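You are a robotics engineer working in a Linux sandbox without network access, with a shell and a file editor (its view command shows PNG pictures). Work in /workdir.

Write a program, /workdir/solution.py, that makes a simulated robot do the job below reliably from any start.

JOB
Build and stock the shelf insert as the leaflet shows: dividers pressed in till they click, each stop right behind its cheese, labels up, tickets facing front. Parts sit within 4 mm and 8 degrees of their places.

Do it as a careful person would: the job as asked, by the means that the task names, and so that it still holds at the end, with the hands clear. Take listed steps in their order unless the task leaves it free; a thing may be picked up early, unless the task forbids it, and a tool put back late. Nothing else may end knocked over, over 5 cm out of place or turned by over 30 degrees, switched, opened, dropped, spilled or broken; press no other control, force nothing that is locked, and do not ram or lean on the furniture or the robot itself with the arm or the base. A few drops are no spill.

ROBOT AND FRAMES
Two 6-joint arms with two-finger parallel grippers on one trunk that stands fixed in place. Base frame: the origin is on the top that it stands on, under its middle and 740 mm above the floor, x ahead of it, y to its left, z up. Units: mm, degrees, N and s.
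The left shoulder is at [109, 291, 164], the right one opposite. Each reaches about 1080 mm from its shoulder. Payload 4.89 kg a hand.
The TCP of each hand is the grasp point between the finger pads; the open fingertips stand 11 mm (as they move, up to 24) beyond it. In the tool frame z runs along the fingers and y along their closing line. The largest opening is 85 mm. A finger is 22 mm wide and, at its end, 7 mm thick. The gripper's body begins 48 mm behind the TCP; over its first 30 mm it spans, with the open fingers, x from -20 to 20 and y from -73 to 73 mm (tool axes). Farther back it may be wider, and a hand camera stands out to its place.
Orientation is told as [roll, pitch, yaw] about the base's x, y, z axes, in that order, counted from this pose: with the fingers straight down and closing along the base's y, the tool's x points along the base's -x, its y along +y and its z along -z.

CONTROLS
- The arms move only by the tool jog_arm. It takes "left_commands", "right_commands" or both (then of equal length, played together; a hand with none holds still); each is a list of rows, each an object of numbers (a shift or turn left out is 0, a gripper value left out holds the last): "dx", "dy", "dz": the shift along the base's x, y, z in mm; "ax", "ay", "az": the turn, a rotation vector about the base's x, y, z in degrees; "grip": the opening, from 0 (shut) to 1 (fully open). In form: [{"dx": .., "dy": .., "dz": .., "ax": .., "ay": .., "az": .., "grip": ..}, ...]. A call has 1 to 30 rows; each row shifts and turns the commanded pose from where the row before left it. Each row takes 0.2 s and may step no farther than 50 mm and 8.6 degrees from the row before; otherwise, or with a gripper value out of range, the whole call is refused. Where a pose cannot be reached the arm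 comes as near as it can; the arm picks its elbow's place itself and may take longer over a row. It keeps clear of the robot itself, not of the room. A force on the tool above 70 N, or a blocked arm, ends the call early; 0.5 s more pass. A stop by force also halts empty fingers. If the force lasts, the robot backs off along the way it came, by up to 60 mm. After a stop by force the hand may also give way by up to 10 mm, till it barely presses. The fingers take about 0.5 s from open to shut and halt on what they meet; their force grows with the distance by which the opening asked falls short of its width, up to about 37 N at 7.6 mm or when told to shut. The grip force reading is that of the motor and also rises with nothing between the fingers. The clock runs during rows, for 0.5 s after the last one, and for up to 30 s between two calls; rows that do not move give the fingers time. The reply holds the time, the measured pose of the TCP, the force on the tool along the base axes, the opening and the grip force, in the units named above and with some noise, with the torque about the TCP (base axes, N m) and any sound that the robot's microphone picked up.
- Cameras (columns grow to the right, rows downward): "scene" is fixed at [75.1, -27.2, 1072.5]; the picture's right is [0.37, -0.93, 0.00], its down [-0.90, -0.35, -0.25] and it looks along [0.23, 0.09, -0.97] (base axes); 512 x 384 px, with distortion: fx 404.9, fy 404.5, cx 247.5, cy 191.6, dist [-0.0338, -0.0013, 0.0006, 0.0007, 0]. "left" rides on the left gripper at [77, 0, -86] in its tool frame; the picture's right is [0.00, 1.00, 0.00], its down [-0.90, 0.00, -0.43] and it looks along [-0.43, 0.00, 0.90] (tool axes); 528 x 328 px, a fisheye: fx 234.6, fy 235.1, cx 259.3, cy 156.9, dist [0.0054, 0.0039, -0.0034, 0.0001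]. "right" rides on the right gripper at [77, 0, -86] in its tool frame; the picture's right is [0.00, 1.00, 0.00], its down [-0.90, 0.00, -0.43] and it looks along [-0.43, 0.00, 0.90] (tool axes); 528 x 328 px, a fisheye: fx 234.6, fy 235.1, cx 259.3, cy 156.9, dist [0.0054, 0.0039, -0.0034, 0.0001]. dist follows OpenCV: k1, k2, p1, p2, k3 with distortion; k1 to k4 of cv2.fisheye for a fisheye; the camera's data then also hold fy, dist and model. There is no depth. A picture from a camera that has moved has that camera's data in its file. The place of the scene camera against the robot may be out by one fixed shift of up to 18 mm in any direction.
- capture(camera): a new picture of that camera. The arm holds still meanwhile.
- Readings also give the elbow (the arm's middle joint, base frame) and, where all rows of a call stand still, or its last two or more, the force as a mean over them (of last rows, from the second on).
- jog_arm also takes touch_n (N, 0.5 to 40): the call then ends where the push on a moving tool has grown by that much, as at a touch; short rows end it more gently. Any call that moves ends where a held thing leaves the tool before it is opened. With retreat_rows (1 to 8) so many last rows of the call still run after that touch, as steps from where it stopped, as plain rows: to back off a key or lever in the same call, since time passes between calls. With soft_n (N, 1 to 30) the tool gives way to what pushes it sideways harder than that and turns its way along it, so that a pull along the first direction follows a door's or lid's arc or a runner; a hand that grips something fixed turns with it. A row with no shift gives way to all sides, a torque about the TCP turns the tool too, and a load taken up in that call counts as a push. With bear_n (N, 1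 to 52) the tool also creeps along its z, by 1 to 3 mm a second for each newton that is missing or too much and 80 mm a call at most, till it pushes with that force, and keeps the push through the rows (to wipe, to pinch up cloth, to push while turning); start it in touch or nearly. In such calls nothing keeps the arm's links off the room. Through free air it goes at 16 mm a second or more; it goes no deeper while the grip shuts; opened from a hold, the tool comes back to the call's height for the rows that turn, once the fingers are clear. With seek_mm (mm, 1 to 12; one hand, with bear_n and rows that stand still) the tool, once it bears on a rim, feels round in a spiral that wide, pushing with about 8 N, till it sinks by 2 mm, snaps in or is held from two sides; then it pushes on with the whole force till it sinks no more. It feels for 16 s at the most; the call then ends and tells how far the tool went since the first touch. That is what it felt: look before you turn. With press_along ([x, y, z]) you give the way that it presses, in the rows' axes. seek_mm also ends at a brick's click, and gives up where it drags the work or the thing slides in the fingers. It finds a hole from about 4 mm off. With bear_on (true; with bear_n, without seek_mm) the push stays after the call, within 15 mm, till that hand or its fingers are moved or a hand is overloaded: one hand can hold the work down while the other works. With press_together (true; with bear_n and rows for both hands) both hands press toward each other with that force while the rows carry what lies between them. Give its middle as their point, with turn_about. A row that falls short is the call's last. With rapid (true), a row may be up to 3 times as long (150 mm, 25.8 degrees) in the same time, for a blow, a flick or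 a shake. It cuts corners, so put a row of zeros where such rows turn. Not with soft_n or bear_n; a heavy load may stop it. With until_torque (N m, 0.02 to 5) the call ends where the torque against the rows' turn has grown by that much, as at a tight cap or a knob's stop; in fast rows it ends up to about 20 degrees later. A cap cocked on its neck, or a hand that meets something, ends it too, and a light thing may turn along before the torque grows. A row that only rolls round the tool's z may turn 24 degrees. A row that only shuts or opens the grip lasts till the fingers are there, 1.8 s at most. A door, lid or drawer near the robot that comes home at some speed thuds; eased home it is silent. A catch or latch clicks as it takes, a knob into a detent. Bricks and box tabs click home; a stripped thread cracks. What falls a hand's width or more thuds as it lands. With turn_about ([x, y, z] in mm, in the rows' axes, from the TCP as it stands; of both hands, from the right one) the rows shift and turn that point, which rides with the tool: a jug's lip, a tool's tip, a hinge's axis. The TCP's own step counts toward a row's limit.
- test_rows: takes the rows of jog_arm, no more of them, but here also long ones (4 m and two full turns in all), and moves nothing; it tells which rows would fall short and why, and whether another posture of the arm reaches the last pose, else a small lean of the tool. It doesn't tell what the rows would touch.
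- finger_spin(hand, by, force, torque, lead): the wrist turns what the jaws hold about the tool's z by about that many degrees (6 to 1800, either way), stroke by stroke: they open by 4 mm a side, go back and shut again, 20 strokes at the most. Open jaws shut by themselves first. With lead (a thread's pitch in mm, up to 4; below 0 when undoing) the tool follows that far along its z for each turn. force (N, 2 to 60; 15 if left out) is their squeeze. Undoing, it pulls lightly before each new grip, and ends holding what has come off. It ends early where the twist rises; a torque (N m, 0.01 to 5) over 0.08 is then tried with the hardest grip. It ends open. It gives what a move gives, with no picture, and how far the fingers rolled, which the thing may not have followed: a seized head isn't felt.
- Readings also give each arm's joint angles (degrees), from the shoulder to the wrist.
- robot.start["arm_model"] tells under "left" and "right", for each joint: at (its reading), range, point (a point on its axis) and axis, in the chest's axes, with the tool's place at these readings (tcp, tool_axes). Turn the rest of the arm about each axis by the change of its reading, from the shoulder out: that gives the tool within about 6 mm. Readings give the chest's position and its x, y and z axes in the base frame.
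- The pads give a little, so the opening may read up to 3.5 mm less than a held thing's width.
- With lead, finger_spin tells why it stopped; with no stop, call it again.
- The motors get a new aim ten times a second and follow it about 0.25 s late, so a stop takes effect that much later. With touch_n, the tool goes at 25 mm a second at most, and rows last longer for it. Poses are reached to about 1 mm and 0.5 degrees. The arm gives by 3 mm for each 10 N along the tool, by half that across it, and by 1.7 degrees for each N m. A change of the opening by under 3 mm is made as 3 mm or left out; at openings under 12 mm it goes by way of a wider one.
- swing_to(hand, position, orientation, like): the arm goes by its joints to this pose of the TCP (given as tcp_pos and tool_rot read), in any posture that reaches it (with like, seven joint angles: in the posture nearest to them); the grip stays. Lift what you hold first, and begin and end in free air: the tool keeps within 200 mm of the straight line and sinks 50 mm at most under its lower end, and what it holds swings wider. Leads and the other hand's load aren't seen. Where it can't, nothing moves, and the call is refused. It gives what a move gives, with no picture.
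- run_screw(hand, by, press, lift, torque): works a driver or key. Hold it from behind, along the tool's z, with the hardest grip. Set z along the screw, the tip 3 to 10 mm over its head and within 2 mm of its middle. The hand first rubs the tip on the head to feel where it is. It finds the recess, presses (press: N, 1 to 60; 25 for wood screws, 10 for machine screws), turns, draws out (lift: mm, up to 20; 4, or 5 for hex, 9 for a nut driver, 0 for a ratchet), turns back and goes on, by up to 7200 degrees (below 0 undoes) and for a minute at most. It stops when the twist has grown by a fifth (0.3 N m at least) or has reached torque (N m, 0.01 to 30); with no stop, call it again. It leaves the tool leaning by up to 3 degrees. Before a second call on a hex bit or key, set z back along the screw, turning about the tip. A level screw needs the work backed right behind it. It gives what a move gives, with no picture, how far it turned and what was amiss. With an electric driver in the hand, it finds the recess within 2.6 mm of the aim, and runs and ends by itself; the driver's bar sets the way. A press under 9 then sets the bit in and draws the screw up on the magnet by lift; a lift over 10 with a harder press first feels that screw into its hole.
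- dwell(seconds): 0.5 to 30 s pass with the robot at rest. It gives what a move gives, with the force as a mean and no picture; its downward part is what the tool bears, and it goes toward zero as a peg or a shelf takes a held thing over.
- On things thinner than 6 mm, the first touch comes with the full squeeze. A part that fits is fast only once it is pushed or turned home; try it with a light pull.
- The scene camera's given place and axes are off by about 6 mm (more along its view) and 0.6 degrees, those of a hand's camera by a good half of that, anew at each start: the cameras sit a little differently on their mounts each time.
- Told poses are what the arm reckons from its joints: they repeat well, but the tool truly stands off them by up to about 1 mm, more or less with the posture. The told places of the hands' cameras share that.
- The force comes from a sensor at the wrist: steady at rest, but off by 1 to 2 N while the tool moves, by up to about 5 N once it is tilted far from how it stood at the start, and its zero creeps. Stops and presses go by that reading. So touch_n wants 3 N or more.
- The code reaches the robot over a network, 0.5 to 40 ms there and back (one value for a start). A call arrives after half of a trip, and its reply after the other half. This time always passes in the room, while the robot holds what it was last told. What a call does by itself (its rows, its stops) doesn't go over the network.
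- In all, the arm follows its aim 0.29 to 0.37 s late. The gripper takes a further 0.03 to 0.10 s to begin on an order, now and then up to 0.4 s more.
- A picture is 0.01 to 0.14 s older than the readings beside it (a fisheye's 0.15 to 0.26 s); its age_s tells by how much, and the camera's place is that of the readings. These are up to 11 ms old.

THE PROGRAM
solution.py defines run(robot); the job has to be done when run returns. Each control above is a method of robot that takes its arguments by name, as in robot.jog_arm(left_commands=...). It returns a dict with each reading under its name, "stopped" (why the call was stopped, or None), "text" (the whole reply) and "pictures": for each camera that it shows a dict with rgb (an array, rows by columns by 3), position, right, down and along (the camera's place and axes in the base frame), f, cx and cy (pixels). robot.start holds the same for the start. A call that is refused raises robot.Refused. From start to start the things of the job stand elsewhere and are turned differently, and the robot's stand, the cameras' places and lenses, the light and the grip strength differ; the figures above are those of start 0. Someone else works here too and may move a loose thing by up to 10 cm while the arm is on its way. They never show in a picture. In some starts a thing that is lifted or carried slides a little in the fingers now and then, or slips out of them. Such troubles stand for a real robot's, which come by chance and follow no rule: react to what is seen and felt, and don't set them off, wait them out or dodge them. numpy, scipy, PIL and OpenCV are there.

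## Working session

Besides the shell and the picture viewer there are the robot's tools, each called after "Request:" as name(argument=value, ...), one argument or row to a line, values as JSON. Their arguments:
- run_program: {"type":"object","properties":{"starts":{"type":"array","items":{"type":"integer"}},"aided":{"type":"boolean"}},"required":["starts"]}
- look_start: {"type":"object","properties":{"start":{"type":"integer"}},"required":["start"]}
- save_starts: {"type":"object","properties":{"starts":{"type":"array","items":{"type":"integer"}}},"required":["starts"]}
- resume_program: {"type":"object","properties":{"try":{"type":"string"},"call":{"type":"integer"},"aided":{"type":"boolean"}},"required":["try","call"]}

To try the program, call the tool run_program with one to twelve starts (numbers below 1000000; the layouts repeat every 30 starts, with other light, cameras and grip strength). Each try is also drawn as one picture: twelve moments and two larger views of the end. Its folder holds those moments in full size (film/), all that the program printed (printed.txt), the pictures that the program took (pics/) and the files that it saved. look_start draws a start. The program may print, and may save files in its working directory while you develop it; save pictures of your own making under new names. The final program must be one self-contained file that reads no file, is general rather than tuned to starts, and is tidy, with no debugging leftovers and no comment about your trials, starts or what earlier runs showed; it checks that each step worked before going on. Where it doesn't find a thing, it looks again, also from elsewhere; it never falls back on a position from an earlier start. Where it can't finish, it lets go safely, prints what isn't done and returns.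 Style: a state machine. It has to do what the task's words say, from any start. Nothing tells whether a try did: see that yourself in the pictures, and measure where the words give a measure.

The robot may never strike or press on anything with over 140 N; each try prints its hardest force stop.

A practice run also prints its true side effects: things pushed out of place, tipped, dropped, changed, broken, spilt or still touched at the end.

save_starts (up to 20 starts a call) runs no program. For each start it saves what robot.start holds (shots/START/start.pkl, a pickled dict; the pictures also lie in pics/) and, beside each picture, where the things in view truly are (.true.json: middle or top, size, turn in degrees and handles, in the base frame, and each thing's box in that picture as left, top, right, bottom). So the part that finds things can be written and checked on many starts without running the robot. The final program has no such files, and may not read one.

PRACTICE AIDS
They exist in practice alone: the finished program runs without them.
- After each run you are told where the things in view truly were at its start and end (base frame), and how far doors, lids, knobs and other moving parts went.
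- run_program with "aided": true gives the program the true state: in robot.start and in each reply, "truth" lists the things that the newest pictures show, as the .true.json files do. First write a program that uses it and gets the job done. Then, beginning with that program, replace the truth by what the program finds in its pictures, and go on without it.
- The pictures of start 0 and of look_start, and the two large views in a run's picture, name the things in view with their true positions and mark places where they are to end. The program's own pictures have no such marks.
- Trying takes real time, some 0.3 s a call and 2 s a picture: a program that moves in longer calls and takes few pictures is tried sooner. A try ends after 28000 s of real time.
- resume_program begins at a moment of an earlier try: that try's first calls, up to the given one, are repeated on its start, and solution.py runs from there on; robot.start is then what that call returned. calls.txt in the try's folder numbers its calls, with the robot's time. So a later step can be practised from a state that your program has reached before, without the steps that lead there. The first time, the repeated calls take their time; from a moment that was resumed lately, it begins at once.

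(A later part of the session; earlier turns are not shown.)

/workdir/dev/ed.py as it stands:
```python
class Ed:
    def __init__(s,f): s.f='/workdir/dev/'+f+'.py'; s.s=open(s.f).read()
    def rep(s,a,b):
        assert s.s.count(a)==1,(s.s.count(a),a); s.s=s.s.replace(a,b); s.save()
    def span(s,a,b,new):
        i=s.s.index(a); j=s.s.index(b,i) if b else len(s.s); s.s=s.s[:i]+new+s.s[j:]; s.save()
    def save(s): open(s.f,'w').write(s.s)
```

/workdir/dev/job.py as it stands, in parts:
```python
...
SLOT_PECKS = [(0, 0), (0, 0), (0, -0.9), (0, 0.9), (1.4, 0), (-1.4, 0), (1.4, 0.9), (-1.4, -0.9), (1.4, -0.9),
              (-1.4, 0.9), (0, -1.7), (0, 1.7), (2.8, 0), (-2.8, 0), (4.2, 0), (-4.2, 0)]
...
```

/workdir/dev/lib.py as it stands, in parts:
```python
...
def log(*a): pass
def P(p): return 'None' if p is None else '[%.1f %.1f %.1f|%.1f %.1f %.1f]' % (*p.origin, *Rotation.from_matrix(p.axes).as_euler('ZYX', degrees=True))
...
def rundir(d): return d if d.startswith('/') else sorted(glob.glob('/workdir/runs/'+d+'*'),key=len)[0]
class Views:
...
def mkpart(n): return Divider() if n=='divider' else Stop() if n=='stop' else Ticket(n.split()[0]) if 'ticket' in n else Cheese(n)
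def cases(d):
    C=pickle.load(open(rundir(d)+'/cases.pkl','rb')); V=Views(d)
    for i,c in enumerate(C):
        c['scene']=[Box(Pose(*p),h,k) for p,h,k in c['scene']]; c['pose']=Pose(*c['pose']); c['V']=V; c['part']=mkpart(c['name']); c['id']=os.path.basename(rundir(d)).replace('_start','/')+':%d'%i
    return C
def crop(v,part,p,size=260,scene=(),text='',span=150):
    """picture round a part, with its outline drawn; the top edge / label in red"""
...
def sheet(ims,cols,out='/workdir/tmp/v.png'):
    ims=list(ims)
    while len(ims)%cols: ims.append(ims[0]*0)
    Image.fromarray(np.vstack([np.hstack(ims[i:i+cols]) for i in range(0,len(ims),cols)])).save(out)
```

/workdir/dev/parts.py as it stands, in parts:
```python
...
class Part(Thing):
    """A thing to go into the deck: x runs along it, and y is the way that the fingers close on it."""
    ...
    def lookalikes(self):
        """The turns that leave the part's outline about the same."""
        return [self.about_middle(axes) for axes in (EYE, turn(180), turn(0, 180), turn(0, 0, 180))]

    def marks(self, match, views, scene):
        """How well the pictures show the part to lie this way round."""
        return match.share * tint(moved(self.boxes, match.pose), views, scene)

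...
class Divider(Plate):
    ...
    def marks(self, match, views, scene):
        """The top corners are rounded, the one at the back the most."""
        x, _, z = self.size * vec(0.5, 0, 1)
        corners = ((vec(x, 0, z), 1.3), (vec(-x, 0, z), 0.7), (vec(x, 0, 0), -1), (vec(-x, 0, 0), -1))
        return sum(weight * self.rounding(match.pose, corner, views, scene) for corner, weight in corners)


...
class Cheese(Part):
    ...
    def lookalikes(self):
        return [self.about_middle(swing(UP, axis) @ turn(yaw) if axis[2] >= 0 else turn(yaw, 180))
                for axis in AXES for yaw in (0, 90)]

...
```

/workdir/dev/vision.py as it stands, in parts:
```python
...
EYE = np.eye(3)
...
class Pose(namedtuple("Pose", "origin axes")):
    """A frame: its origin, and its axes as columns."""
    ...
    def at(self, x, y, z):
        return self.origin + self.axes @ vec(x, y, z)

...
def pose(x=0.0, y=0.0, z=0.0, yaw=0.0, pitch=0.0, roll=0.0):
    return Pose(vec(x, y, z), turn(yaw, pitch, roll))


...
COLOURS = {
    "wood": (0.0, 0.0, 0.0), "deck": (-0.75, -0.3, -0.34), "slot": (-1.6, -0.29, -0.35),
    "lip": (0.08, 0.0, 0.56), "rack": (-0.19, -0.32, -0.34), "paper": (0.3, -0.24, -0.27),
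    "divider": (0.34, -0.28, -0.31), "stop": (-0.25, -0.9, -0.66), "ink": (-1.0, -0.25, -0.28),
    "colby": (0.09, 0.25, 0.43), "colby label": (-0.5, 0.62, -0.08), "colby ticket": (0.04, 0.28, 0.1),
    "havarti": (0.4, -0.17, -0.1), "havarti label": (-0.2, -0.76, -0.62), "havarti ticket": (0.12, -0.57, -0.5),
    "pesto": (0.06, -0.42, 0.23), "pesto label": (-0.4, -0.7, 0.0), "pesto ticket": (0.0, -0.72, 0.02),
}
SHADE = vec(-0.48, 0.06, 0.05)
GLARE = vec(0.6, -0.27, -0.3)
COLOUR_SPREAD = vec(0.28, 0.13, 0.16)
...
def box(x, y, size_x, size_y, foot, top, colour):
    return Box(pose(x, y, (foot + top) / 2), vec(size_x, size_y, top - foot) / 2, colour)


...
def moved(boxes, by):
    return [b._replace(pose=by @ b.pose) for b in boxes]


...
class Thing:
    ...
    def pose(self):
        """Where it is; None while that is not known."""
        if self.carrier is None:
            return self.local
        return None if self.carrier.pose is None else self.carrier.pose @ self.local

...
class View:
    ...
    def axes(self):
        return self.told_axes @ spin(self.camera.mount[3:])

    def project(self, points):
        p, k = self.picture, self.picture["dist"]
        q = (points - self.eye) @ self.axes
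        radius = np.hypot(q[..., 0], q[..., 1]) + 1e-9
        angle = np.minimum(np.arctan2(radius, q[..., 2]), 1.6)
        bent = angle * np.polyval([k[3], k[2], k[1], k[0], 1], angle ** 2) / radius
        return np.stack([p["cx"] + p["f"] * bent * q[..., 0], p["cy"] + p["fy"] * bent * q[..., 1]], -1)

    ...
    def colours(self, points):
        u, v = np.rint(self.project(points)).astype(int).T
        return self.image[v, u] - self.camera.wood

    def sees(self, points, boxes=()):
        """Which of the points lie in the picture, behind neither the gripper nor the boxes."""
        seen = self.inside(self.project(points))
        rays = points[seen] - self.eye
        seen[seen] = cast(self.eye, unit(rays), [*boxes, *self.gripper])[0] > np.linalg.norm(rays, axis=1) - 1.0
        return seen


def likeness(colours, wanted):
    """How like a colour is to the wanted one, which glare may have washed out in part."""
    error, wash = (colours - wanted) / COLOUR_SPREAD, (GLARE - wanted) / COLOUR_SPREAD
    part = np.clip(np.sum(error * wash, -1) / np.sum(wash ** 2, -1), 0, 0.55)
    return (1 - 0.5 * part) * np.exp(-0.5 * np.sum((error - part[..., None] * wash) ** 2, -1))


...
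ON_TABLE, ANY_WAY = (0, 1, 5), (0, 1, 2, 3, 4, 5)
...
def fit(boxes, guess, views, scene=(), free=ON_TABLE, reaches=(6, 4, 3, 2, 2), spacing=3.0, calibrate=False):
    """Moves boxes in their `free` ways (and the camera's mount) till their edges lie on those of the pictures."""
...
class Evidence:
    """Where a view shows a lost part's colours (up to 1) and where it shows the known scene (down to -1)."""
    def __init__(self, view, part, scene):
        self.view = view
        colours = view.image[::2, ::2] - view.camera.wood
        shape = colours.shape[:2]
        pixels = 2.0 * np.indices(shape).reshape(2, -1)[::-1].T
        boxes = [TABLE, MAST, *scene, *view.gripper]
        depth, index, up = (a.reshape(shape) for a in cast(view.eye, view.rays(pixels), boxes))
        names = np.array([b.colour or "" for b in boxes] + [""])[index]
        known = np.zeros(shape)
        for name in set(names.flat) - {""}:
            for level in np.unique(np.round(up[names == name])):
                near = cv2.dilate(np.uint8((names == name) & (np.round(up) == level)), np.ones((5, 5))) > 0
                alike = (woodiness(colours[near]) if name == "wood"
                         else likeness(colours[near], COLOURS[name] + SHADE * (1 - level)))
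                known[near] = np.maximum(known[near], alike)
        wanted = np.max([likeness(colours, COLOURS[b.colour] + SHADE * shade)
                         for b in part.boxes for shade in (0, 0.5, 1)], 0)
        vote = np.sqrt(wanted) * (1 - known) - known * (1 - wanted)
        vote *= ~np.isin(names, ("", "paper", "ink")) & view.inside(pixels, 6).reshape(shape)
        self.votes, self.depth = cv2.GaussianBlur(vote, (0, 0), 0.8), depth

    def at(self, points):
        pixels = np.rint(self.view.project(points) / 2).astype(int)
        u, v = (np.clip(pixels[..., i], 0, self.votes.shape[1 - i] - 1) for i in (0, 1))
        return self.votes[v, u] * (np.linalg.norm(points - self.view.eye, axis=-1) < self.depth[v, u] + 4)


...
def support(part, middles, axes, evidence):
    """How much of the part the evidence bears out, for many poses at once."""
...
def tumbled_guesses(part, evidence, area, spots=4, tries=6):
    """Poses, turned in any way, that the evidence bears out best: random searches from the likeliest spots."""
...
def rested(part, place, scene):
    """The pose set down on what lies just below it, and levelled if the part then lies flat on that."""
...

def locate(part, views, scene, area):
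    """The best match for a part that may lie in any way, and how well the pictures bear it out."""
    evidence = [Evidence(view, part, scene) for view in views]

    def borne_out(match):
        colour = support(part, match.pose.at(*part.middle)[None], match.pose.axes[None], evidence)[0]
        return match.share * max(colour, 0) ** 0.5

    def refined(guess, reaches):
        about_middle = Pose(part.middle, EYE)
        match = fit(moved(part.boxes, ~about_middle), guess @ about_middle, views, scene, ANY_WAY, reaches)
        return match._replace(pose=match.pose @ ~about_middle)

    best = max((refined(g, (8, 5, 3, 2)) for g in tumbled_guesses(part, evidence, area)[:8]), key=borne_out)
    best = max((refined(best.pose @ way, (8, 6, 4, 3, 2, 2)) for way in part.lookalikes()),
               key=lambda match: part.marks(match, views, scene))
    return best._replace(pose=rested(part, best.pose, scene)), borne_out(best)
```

```bash
cd /workdir/dev; head -c 600 ../runs/015_start12/calls.txt; cat > t13.py <<'E'
from lib import *
def holds(r,name):
    L=open(rundir(r)+'/log.txt').read().split('\n'); out=[]
    for i,l in enumerate(L):
        if l.startswith('## carry '+name):
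            j=i+1; idx=None
            while j<len(L) and not L[j].startswith('## '):
                if 'look' in L[j]: idx=int(L[j].split()[1])
                j+=1
            k=j+1; ats=[]
            while k<len(L) and not L[k].startswith('## '):
                if L[k].startswith('at'): ats.append([float(x) for x in re.findall(r'-?\d+\.?\d*',L[k])][:3])
                k+=1
            if idx is not None and L[j].startswith('## insert'): out.append((idx,ats))
    return out
ims=[]
for r in ('015_start0','015_start12','015_start14','015_start26','014_start7','014_start2'):
    V=Views(r)
    for idx,ats in holds(r,'divider'):
        v=V[idx]; d=Divider(); p=v.hand@pose(z=-45.9)
        deck=[box(*v.hand.origin[:2],400,400,0,18,'deck')]
        m=fit(d.boxes,p,[v],deck,(1,),spacing=1.5)
        m2=fit(d.boxes,m.pose,[v],deck,(0,1),spacing=0.7)
        n=len(ats); pk=np.array(SLOT_PECKS[n-2 if n>1 else 0] if n<=len(SLOT_PECKS)+1 else (0,0)) if n!=3 else np.zeros(2)
        pk=np.array(SLOT_PECKS[n-2]) if n>1 else np.zeros(2)
        print(r,idx,P(~p@m2.pose),round(m2.share,2),'pecks',n,'seated believed at',pk+ats[-1][:2],ats[-1][2])
        c=v.project(p.at(-65,0,20)[None])[0]; 
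        im=crop(v,Part('x',moved(d.boxes,pose(65,0,0)),(0,0,46)),m2.pose@pose(-65),150,span=30); ims.append(im)
sheet(ims,8)
E
python3 t13.py
```

```text
1 1.7 s jog_arm
2 3.0 s jog_arm
3 4.3 s jog_arm
4 6.4 s jog_arm
5 13.1 s jog_arm
6 14.2 s jog_arm
7 14.3 s test_rows
8 18.0 s jog_arm
9 18.0 s capture
10 18.0 s test_rows
11 20.1 s jog_arm
12 20.2 s capture
13 20.2 s test_rows
14 22.3 s jog_arm
15 22.4 s capture
16 22.4 s test_rows
17 24.5 s jog_arm
18 24.5 s capture
19 27.9 s test_rows
20 31.6 s jog_arm
21 31.6 s capture
22 31.7 s test_rows
23 35.4 s jog_arm
24 35.4 s capture
25 35.5 s test_rows
26 39.2 s jog_arm
27 39.2 s capture
28 54.6 s test_rows
29 58.3 s jog_arm
30 59.6 s jog_arm
31 60.9 s jog_arm
32 60.9 s capture
33 63.5 s jog_arm
34 015_start0 9 [-0.7 -0.8 -0.0|0.0 0.0 0.0] 0.92 pecks 4 seated believed at [-0.5 -1.4] 0.8
015_start0 14 [-0.2 -0.6 0.0|0.0 0.0 0.0] 0.97 pecks 4 seated believed at [-0.1 -0.3] 1.9
015_start0 19 [-0.6 -0.3 0.0|0.0 0.0 0.0] 0.96 pecks 5 seated believed at [-1.  -0.4] 0.6
015_start0 24 [-0.9 -0.7 -0.0|0.0 0.0 0.0] 0.91 pecks 1 seated believed at [0.4 0.3] 1.8
015_start12 9 [0.3 0.1 -0.0|0.0 0.0 0.0] 0.95 pecks 1 seated believed at [-0.1  0. ] 0.6
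015_start12 25 [4.6 0.1 0.0|0.0 0.0 0.0] 0.94 pecks 15 seated believed at [-3.6  0.4] 1.4
015_start12 30 [0.1 0.1 -0.0|0.0 0.0 0.0] 0.93 pecks 1 seated believed at [-0.1  0.7] 0.5
015_start12 35 [0.1 -0.0 0.0|0.0 0.0 0.0] 0.93 pecks 1 seated believed at [0.6 0.3] 1.7
015_start14 9 [-0.1 -0.6 -0.0|0.0 0.0 0.0] 0.97 pecks 4 seated believed at [-0.4 -0.3] 1.4
015_start26 9 [0.8 -0.1 0.0|0.0 0.0 0.0] 0.95 pecks 3 seated believed at [-1.  -0.4] 0.7
014_start7 19 [2.7 0.2 -0.0|0.0 0.0 0.0] 0.92 pecks 5 seated believed at [-0.3  0. ] 8.5
014_start2 47 [-1.0 -0.5 -0.0|0.0 0.0 0.0] 0.77 pecks 13 seated believed at [0.7 2.2] 0.3
```

View /workdir/tmp/v.png

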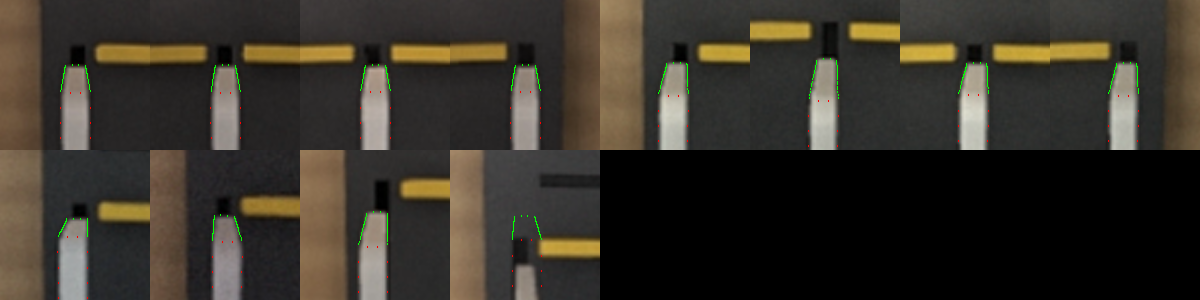

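```bash
cd /workdir/dev; cat > t14.py <<'E'
exec(open('t13.py').read().split('ims=[]')[0])
ims=[]
for r in ('015_start0','015_start12'):
    V=Views(r)
    for name,z in (('stop',66.9),('pesto ticket',46),('havarti ticket',46),('colby ticket',46),('divider',45.9)):
      for idx,ats in holds(r,name):
        v=V[idx]; d=mkpart(name); p=v.hand@pose(z=-z)
        deck=[box(*v.hand.origin[:2],400,400,0,18,'deck')]
        o=[]
        for free in ((0,1),(0,1,2),(0,1,2,4)):
            m=fit(d.boxes,p,[v],deck,free,(12,9,6,4,3,2),spacing=0.7); o.append(P(~p@m.pose)+' %.2f'%m.share)
            if len(free)==3 and name!='divider': ims.append(crop(v,d,m.pose,200,span=95))
        print(r[4:],name[:5],idx,*[x.replace(' -0.0',' 0.0').replace(' 0.0 0.0]',']') for x in o],[a[2] for a in ats][:4])
sheet(ims,6)
E
python3 t14.py
```

```text
start0 stop 34 [1.7 0.7 0.0|0.0] 0.93 [2.2 0.7 -1.0|0.0] 0.94 [0.3 0.7 -1.4|-0.0 4.9 0.0] 0.93 [0.4]
start0 stop 39 [6.3 0.2 0.0|0.0] 0.83 [8.2 0.2 -9.4|0.0] 0.87 [-0.0 0.3 -6.0|-0.0 7.4 0.0] 0.89 [0.2]
start0 stop 44 [5.8 1.1 0.0|0.0] 0.77 [10.4 1.1 -13.9|0.0] 0.89 [-2.1 1.0 -7.0|-0.0 8.0 0.0] 0.93 [3.7]
start0 pesto 49 [-4.7 0.3 0.0|0.0] 0.86 [-1.3 0.4 -6.5|0.0] 0.97 [-0.8 0.4 -6.7|0.0 -0.6 0.0] 0.98 [17.0, 5.7, 0.2]
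start0 havar 54 [-5.5 0.3 0.0|0.0] 0.88 [-0.3 0.3 -17.2|0.0] 0.90 [-1.1 0.3 -12.8|-0.0 -1.5 0.0] 0.91 [15.5, 14.9, 0.6]
start0 colby 59 [-0.8 0.7 0.0|0.0] 0.96 [-0.5 0.7 -0.4|0.0] 0.96 [-0.4 0.7 -0.4|0.0 -0.3 0.0] 0.96 [0.3]
start0 divid 9 [-0.7 -0.8 0.0|0.0] 0.92 [-0.1 -0.8 -5.7|0.0] 0.92 [-0.1 -0.8 -5.4|-0.0 -0.1 0.0] 0.92 [11.7, 0.1, 11.7, 0.8]
start0 divid 14 [-0.2 -0.6 0.0|0.0] 0.97 [-3.9 -0.5 -6.1|0.0] 0.96 [0.4 -0.6 -2.1|0.0 -5.5 0.0] 1.00 [10.9, -0.3, 10.1, 1.9]
start0 divid 19 [-0.7 -0.3 0.0|0.0] 0.96 [-4.3 -0.3 -5.8|0.0] 0.92 [-0.1 -0.3 -1.6|0.0 -5.2 0.0] 1.00 [11.1, 0.0, 10.5, 9.8]
start0 divid 24 [-0.9 -0.7 0.0|0.0] 0.91 [-0.3 -0.7 -5.9|0.0] 0.91 [-0.2 -0.7 -2.5|0.0 -5.3 0.0] 0.96 [1.8]
start12 stop 45 [1.4 0.4 0.0|0.0] 0.71 [4.9 0.5 -4.0|0.0] 0.76 [-1.0 0.4 -2.7|0.0 7.7 0.0] 0.79 [0.4]
start12 stop 50 [5.9 -0.3 0.0|0.0] 0.80 [9.3 -0.2 -11.9|0.0] 0.89 [-1.4 -0.2 -7.3|0.0 9.2 0.0] 0.91 [0.2]
start12 stop 55 [0.9 0.1 0.0|0.0] 0.64 [9.9 0.3 -9.6|0.0] 0.72 [1.8 0.1 -3.7|0.0 1.3 0.0] 0.74 [0.5]
start12 pesto 60 [-0.1 -0.3 0.0|0.0] 0.96 [-0.5 -0.3 1.0|0.0] 0.96 [0.4 -0.2 -2.1|-0.0 1.4 0.0] 0.96 [0.2]
start12 havar 65 [0.8 -0.1 0.0|0.0] 0.96 [2.7 -0.1 -5.5|0.0] 0.95 [3.2 0.0 -8.1|0.0 2.9 0.0] 0.95 [0.6]
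start12 colby 70 [1.2 -0.1 0.0|0.0] 0.97 [0.9 -0.1 0.5|0.0] 0.97 [0.1 -0.1 0.6|0.0 3.5 0.0] 0.97 [11.5, -0.0, 0.6]
start12 divid 9 [0.3 0.1 0.0|0.0] 0.95 [0.8 0.0 -3.4|0.0] 0.93 [0.5 0.0 -4.0|-0.0 0.4 0.0] 0.90 [0.6]
start12 divid 25 [4.5 0.1 0.0|0.0] 0.94 [5.1 0.0 -5.6|0.0] 0.92 [4.7 0.0 1.0|0.0 -8.0 0.0] 0.94 [12.3, 1.4, 10.9, 11.5]
start12 divid 30 [0.0 0.1 0.0|0.0] 0.93 [0.4 0.0 -3.8|0.0] 0.87 [0.4 0.0 -3.8|0.0 0.1 0.0] 0.88 [0.5]
start12 divid 35 [0.2 0.0 0.0|0.0] 0.93 [0.6 -0.1 -3.5|0.0] 0.94 [0.5 -0.1 -2.7|-0.0 -2.5 0.0] 0.92 [1.7]
```

View /workdir/tmp/v.png

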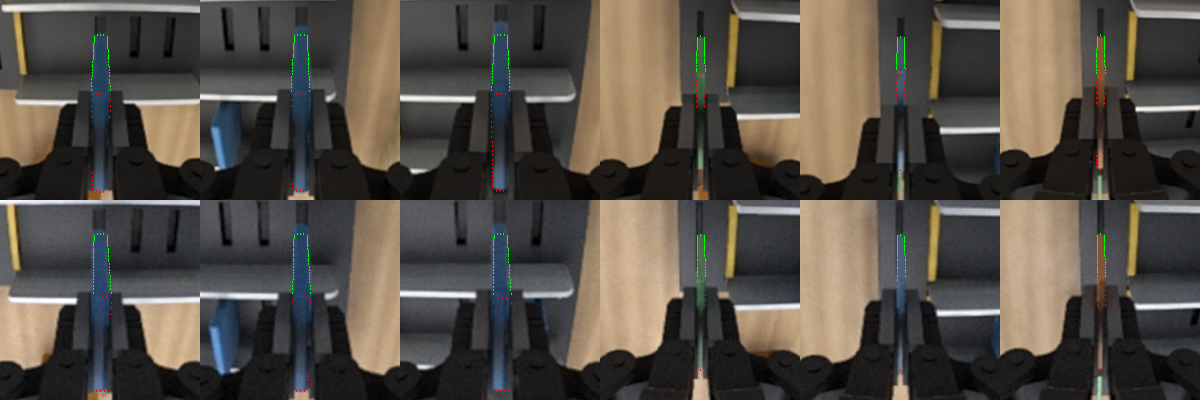

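```bash
cd /workdir; L=runs/015_start12/log.txt; n=$(grep -n '^located divider \[236' $L | cut -d: -f1); sed -n "$n,$((n+16))p" $L | cut -c1-120; grep -h '^refit \(divider\|pesto\|havarti\|colby\) \[' runs/014*/log.txt | head -20; grep -h -B3 -A3 "REAL SLIP" runs/015*/log.txt | cut -c1-330
```

```text
located divider [236.9 163.5 7.4|5.5 -0.0 -0.0] 0.84 395 borne 0.17 marks 0.78
## approach divider cpu 32
plan divider right [236.9 163.5 53.3|5.5 -0.0 -0.0] steps 0 cost 0.0 width 4.7 [0.0 0.0 45.9|0.0 0.0 0.0]
   jog r 27  [237.2 163.7 121.9|5.5 0.1 -0.1] w 22.1 0.1 F [0.5, 0.8, 0.5] t 163.1 
   jog r 3  [237.3 163.7 121.8|5.5 0.1 -0.1] w 22.1 0.1 F [0.3, 0.8, 0.5] t 164.4 
   jog r 3 {'touch_n': 10} [237.3 163.7 121.9|5.5 0.1 -0.1] w 22.1 0.0 F [0.3, 0.9, 0.3] t 165.7 
   look 23 r
refit divider [-3.4 0.5 0.0|0.5 0.0 0.0] 0.83 90
   jog r 3 {'touch_n': 10} [233.8 164.2 88.5|6.0 0.1 -0.1] w 22.1 0.0 F [-0.3, 0.7, 1.1] t 168.3 
   look 24 r
refit divider [-1.2 0.4 0.0|-0.2 0.0 0.0] 1.0 90
## grasp divider cpu 33
   jog r 4 {'touch_n': 8} [232.3 164.8 52.6|6.0 0.1 -0.1] w 22.1 0.0 F [-0.2, 0.4, 0.7] t 171.0 
   jog r 3  [232.3 164.8 52.6|5.5 0.1 -0.1] w 3.9 38.0 F [-0.4, 0.5, 0.6] t 172.5 
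take True 3.9
   jog r 3  [232.2 164.6 67.1|5.5 0.1 -0.1] w 3.9 37.8 F [-0.4, 0.2, -0.5] t 173.8 
   jog r 4  [232.3 164.9 140.2|5.5 0.1 -0.1] w 3.9 37.9 F [-0.1, 0.5, -0.1] t 175.3 
refit divider [-0.4 0.3 0.0|-0.1 0.0 0.0] 0.89 116
refit divider [0.2 -0.1 0.0|-0.1 0.0 0.0] 0.89 116
refit divider [-0.3 0.3 0.0|-0.1 0.0 0.0] 0.9 116
refit divider [-0.1 -0.1 0.0|0.1 0.0 0.0] 0.88 116
refit divider [0.0 -0.2 0.0|-0.1 0.0 0.0] 0.5 116
refit divider [0.2 0.3 0.0|0.0 0.0 0.0] 0.5 116
refit divider [-0.2 -0.7 0.0|-0.1 0.0 0.0] 0.46 135
refit divider [0.1 0.3 0.0|0.1 0.0 0.0] 0.44 135
refit divider [-0.0 -0.1 0.0|-0.1 0.0 0.0] 0.46 135
refit divider [-0.1 -0.1 0.0|0.0 0.0 0.0] 0.45 135
refit divider [-0.1 -0.3 0.0|-0.1 0.0 0.0] 0.44 135
refit divider [0.1 0.0 0.0|0.1 0.0 0.0] 0.43 135
refit divider [-2.3 1.8 0.0|-0.1 0.0 0.0] 0.98 90
refit divider [-1.0 0.5 0.0|-0.0 0.0 0.0] 1.0 90
## put_aside pesto cpu 31
aside [470.0 -600.0 0.0|88.6 -0.0 -0.0] [480.3 -600.3 47.4|-1.4 29.9 0.0]
   jog r 11  [480.2 -600.4 142.5|-0.9 29.9 0.7] w 38.1 0.1 F [-1.6, 0.3, -1.6] t 557.5 heard: thud / stopped in row 10 (right hand): the held thing left the tool; the commanded pose is now the measured one
REAL SLIP pesto
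## locate pesto cpu 31
   jog r 5  [480.5 -600.4 239.7|-0.9 29.7 0.6] w 38.1 0.0 F [-1.3, -0.8, -2.4] t 559.3 
   jog r 3  [480.5 -600.4 239.7|-0.9 29.7 0.6] w 85.2 0.0 F [-1.3, -0.6, -2.4] t 560.8 
--
take True 3.9
   jog r 3  [236.5 162.5 68.4|5.4 -0.3 0.2] w 3.9 38.5 F [-0.4, 0.4, 0.0] t 105.3 
   jog r 4  [236.5 162.8 144.8|5.4 -0.4 0.3] w 0.0 33.9 F [0.1, 0.6, 0.0] t 106.5 stopped in row 4 (right hand): the held thing left the tool; the commanded pose is now the measured one
REAL SLIP divider
## locate divider cpu 20
   jog r 5  [236.5 162.4 239.9|5.4 -0.3 0.2] w 0.0 33.4 F [0.1, 0.5, -0.6] t 108.2 
   jog r 3  [236.5 162.4 239.8|5.4 -0.3 0.2] w 85.1 0.1 F [0.1, 0.4, -0.5] t 110.1 
```

```bash
cd /workdir/dev; cp -r /workdir/dev /workdir/dev_v2 2>/dev/null; cat > e1.py <<'E'
from ed import Ed
v=Ed('vision')
v.rep('''def likeness(colours, wanted):
    """How like a colour is to the wanted one, which glare may have washed out in part."""
    error, wash = (colours - wanted) / COLOUR_SPREAD, (GLARE - wanted) / COLOUR_SPREAD
    part = np.clip(np.sum(error * wash, -1) / np.sum(wash ** 2, -1), 0, 0.55)''','''def likeness(colours, wanted, glare=0.55):
    """How like a colour is to the wanted one, which glare may have washed out in part."""
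    error, wash = (colours - wanted) / COLOUR_SPREAD, (GLARE - wanted) / COLOUR_SPREAD
    part = np.clip(np.sum(error * wash, -1) / np.sum(wash ** 2, -1), 0, glare)''')
v.rep('''else likeness(colours[near], COLOURS[name] + SHADE * (1 - level)))''','''else likeness(colours[near], COLOURS[name] + SHADE * (1 - level), GL))''')
v.span('def locate(part','','''def refine(part, guess, views, scene, reaches):
    """Fits a part that is free to move in any way."""
    about_middle = Pose(part.middle, EYE)
    match = fit(moved(part.boxes, ~about_middle), guess @ about_middle, views, scene, ANY_WAY, reaches, 2.0)
    return match._replace(pose=match.pose @ ~about_middle)


def locate(part, views, scene, area, hints):
    """The best match for a part that may lie in any way, and how well the pictures bear it out."""
    evidence = [Evidence(view, part, scene) for view in views]

    def borne_out(match):
        colour = support(part, match.pose.at(*part.middle)[None], match.pose.axes[None], evidence)[0]
        return match.share * max(colour, 0) ** 0.5

    starts = hints + tumbled_guesses(part, evidence, area)[:8]
    best = max((refine(part, start, views, scene, (8, 5, 3, 2)) for start in starts), key=borne_out)
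    best = max((refine(part, best.pose @ way, views, scene, (8, 6, 4, 3, 2, 2)) for way in part.lookalikes()),
               key=lambda match: part.marks(match, views, scene))
    return best._replace(pose=rested(part, best.pose, scene)), borne_out(best)
''')
E
python3 e1.py; cat > t15.py <<'E'
from lib import *
import lib
bases=[box(60,y,160,160,0,300,None) for y in (-420,420)]
for a in ('014_start2:1,11,14','014_start7:1,4,8','015_start12:3,5','015_start14:1,8','015_start0:3,7','014_start3:1'):
    r,_,k=a.partition(':'); C=cases(r)
    for c in [C[int(i)] for i in k.split(',')]:
        if c['kind']!='close': print('skip',c['id']); continue
        o=[]
        for g in (0.55,0.2,0.05):
            lib.GL=g
            views=[c['V'][i] for i in c['views']]; p=c['part']
            ev=[Evidence(v,p,c['scene']+bases) for v in views]
            o.append(support(p,c['pose'].at(*p.middle)[None],c['pose'].axes[None],ev)[0])
        print(c['id'],c['name'],P(c['pose']),round(c['share'],2),np.array(o))
E
python3 t15.py
```

```text
014/2:1 divider [354.5 -251.0 2.4|-1.4 -0.0 90.0] 0.93 [0.76 0.81 0.81]
014/2:11 divider [335.5 -248.2 9.8|179.9 0.1 14.5] 0.7 [0.01 0.05 0.07]
014/2:14 divider [199.4 63.9 15.3|19.7 -0.1 91.4] 0.63 [0.04 0.05 0.12]
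014/7:1 divider [243.6 69.8 7.4|-20.2 0.0 -0.0] 0.83 [0.06 0.09 0.11]
014/7:4 divider [345.4 -236.0 13.0|180.0 4.9 0.7] 0.74 [0.01 0.02 0.05]
014/7:8 divider [56.4 -423.9 8.5|-41.9 5.9 66.4] 0.11 [0. 0. 0.]
015/12:3 divider [236.9 163.5 7.4|5.5 -0.0 -0.0] 0.84 [0.05 0.07 0.1 ]
015/12:5 colby ticket [268.0 21.8 7.0|-89.6 -0.2 -2.7] 0.82 [0.14 0.14 0.14]
015/14:1 divider [305.6 -187.9 8.7|122.2 3.7 92.2] 0.0 [0.01 0.01 0.02]
015/14:8 divider [650.2 -398.8 8.4|-6.4 -2.3 94.4] 0.93 [0.02 0.03 0.03]
015/0:3 stop [298.1 -155.2 8.4|-89.7 -0.0 -0.0] 0.85 [0.12 0.12 0.12]
015/0:7 stop [299.6 -155.8 75.5|89.3 -1.3 -174.5] 0.56 [0.11 0.12 0.12]
014/3:1 divider [255.2 63.8 18.0|174.1 0.1 57.1] 0.97 [0.2  0.41 0.52]
```

```bash
cd /workdir/dev; cat > t16.py <<'E'
from lib import *
import lib
lib.GL=0.15
bases=[box(60,y,160,160,0,300,None) for y in (-420,420)]
ims=[]
for a in sys.argv[1:]:
    r,_,k=a.partition(':'); c=cases(r)[int(k)]; p=c['part']; top=[];bot=[]
    for i in c['views'][:4]:
        v=c['V'][i]; e=Evidence(v,p,c['scene']+bases)
        top.append(cv2.resize(np.ascontiguousarray(v.picture['rgb']),(330,205),interpolation=cv2.INTER_AREA))
        x=cv2.resize(e.votes,(330,205)); bot.append(np.uint8(np.stack([np.clip(x,0,1)*255,np.clip(x,0,1)*255,np.clip(-x,0,1)*150],-1)))
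        pts=c['pose'].origin+np.array([[x,0,z] for x in (-40,0,40) for z in (18,28,38)])@c['pose'].axes.T
        print(a,i,v.colours(pts[v.sees(pts)]).mean(0))
    ims+=top+bot
sheet(ims,4)
E
python3 t16.py 014_start7:4 015_start12:3
```

```text
014_start7:4 28 [-0.41 -0.27 -0.32]
014_start7:4 29 [-0.23 -0.27 -0.33]
014_start7:4 30 [ 0.47 -0.28 -0.32]
014_start7:4 31 [-0.18 -0.26 -0.31]
015_start12:3 19 [-0.52 -0.27 -0.31]
015_start12:3 20 [ 0.22 -0.26 -0.3 ]
015_start12:3 21 [ 0.08 -0.26 -0.28]
015_start12:3 22 [ 0.31 -0.27 -0.3 ]
```

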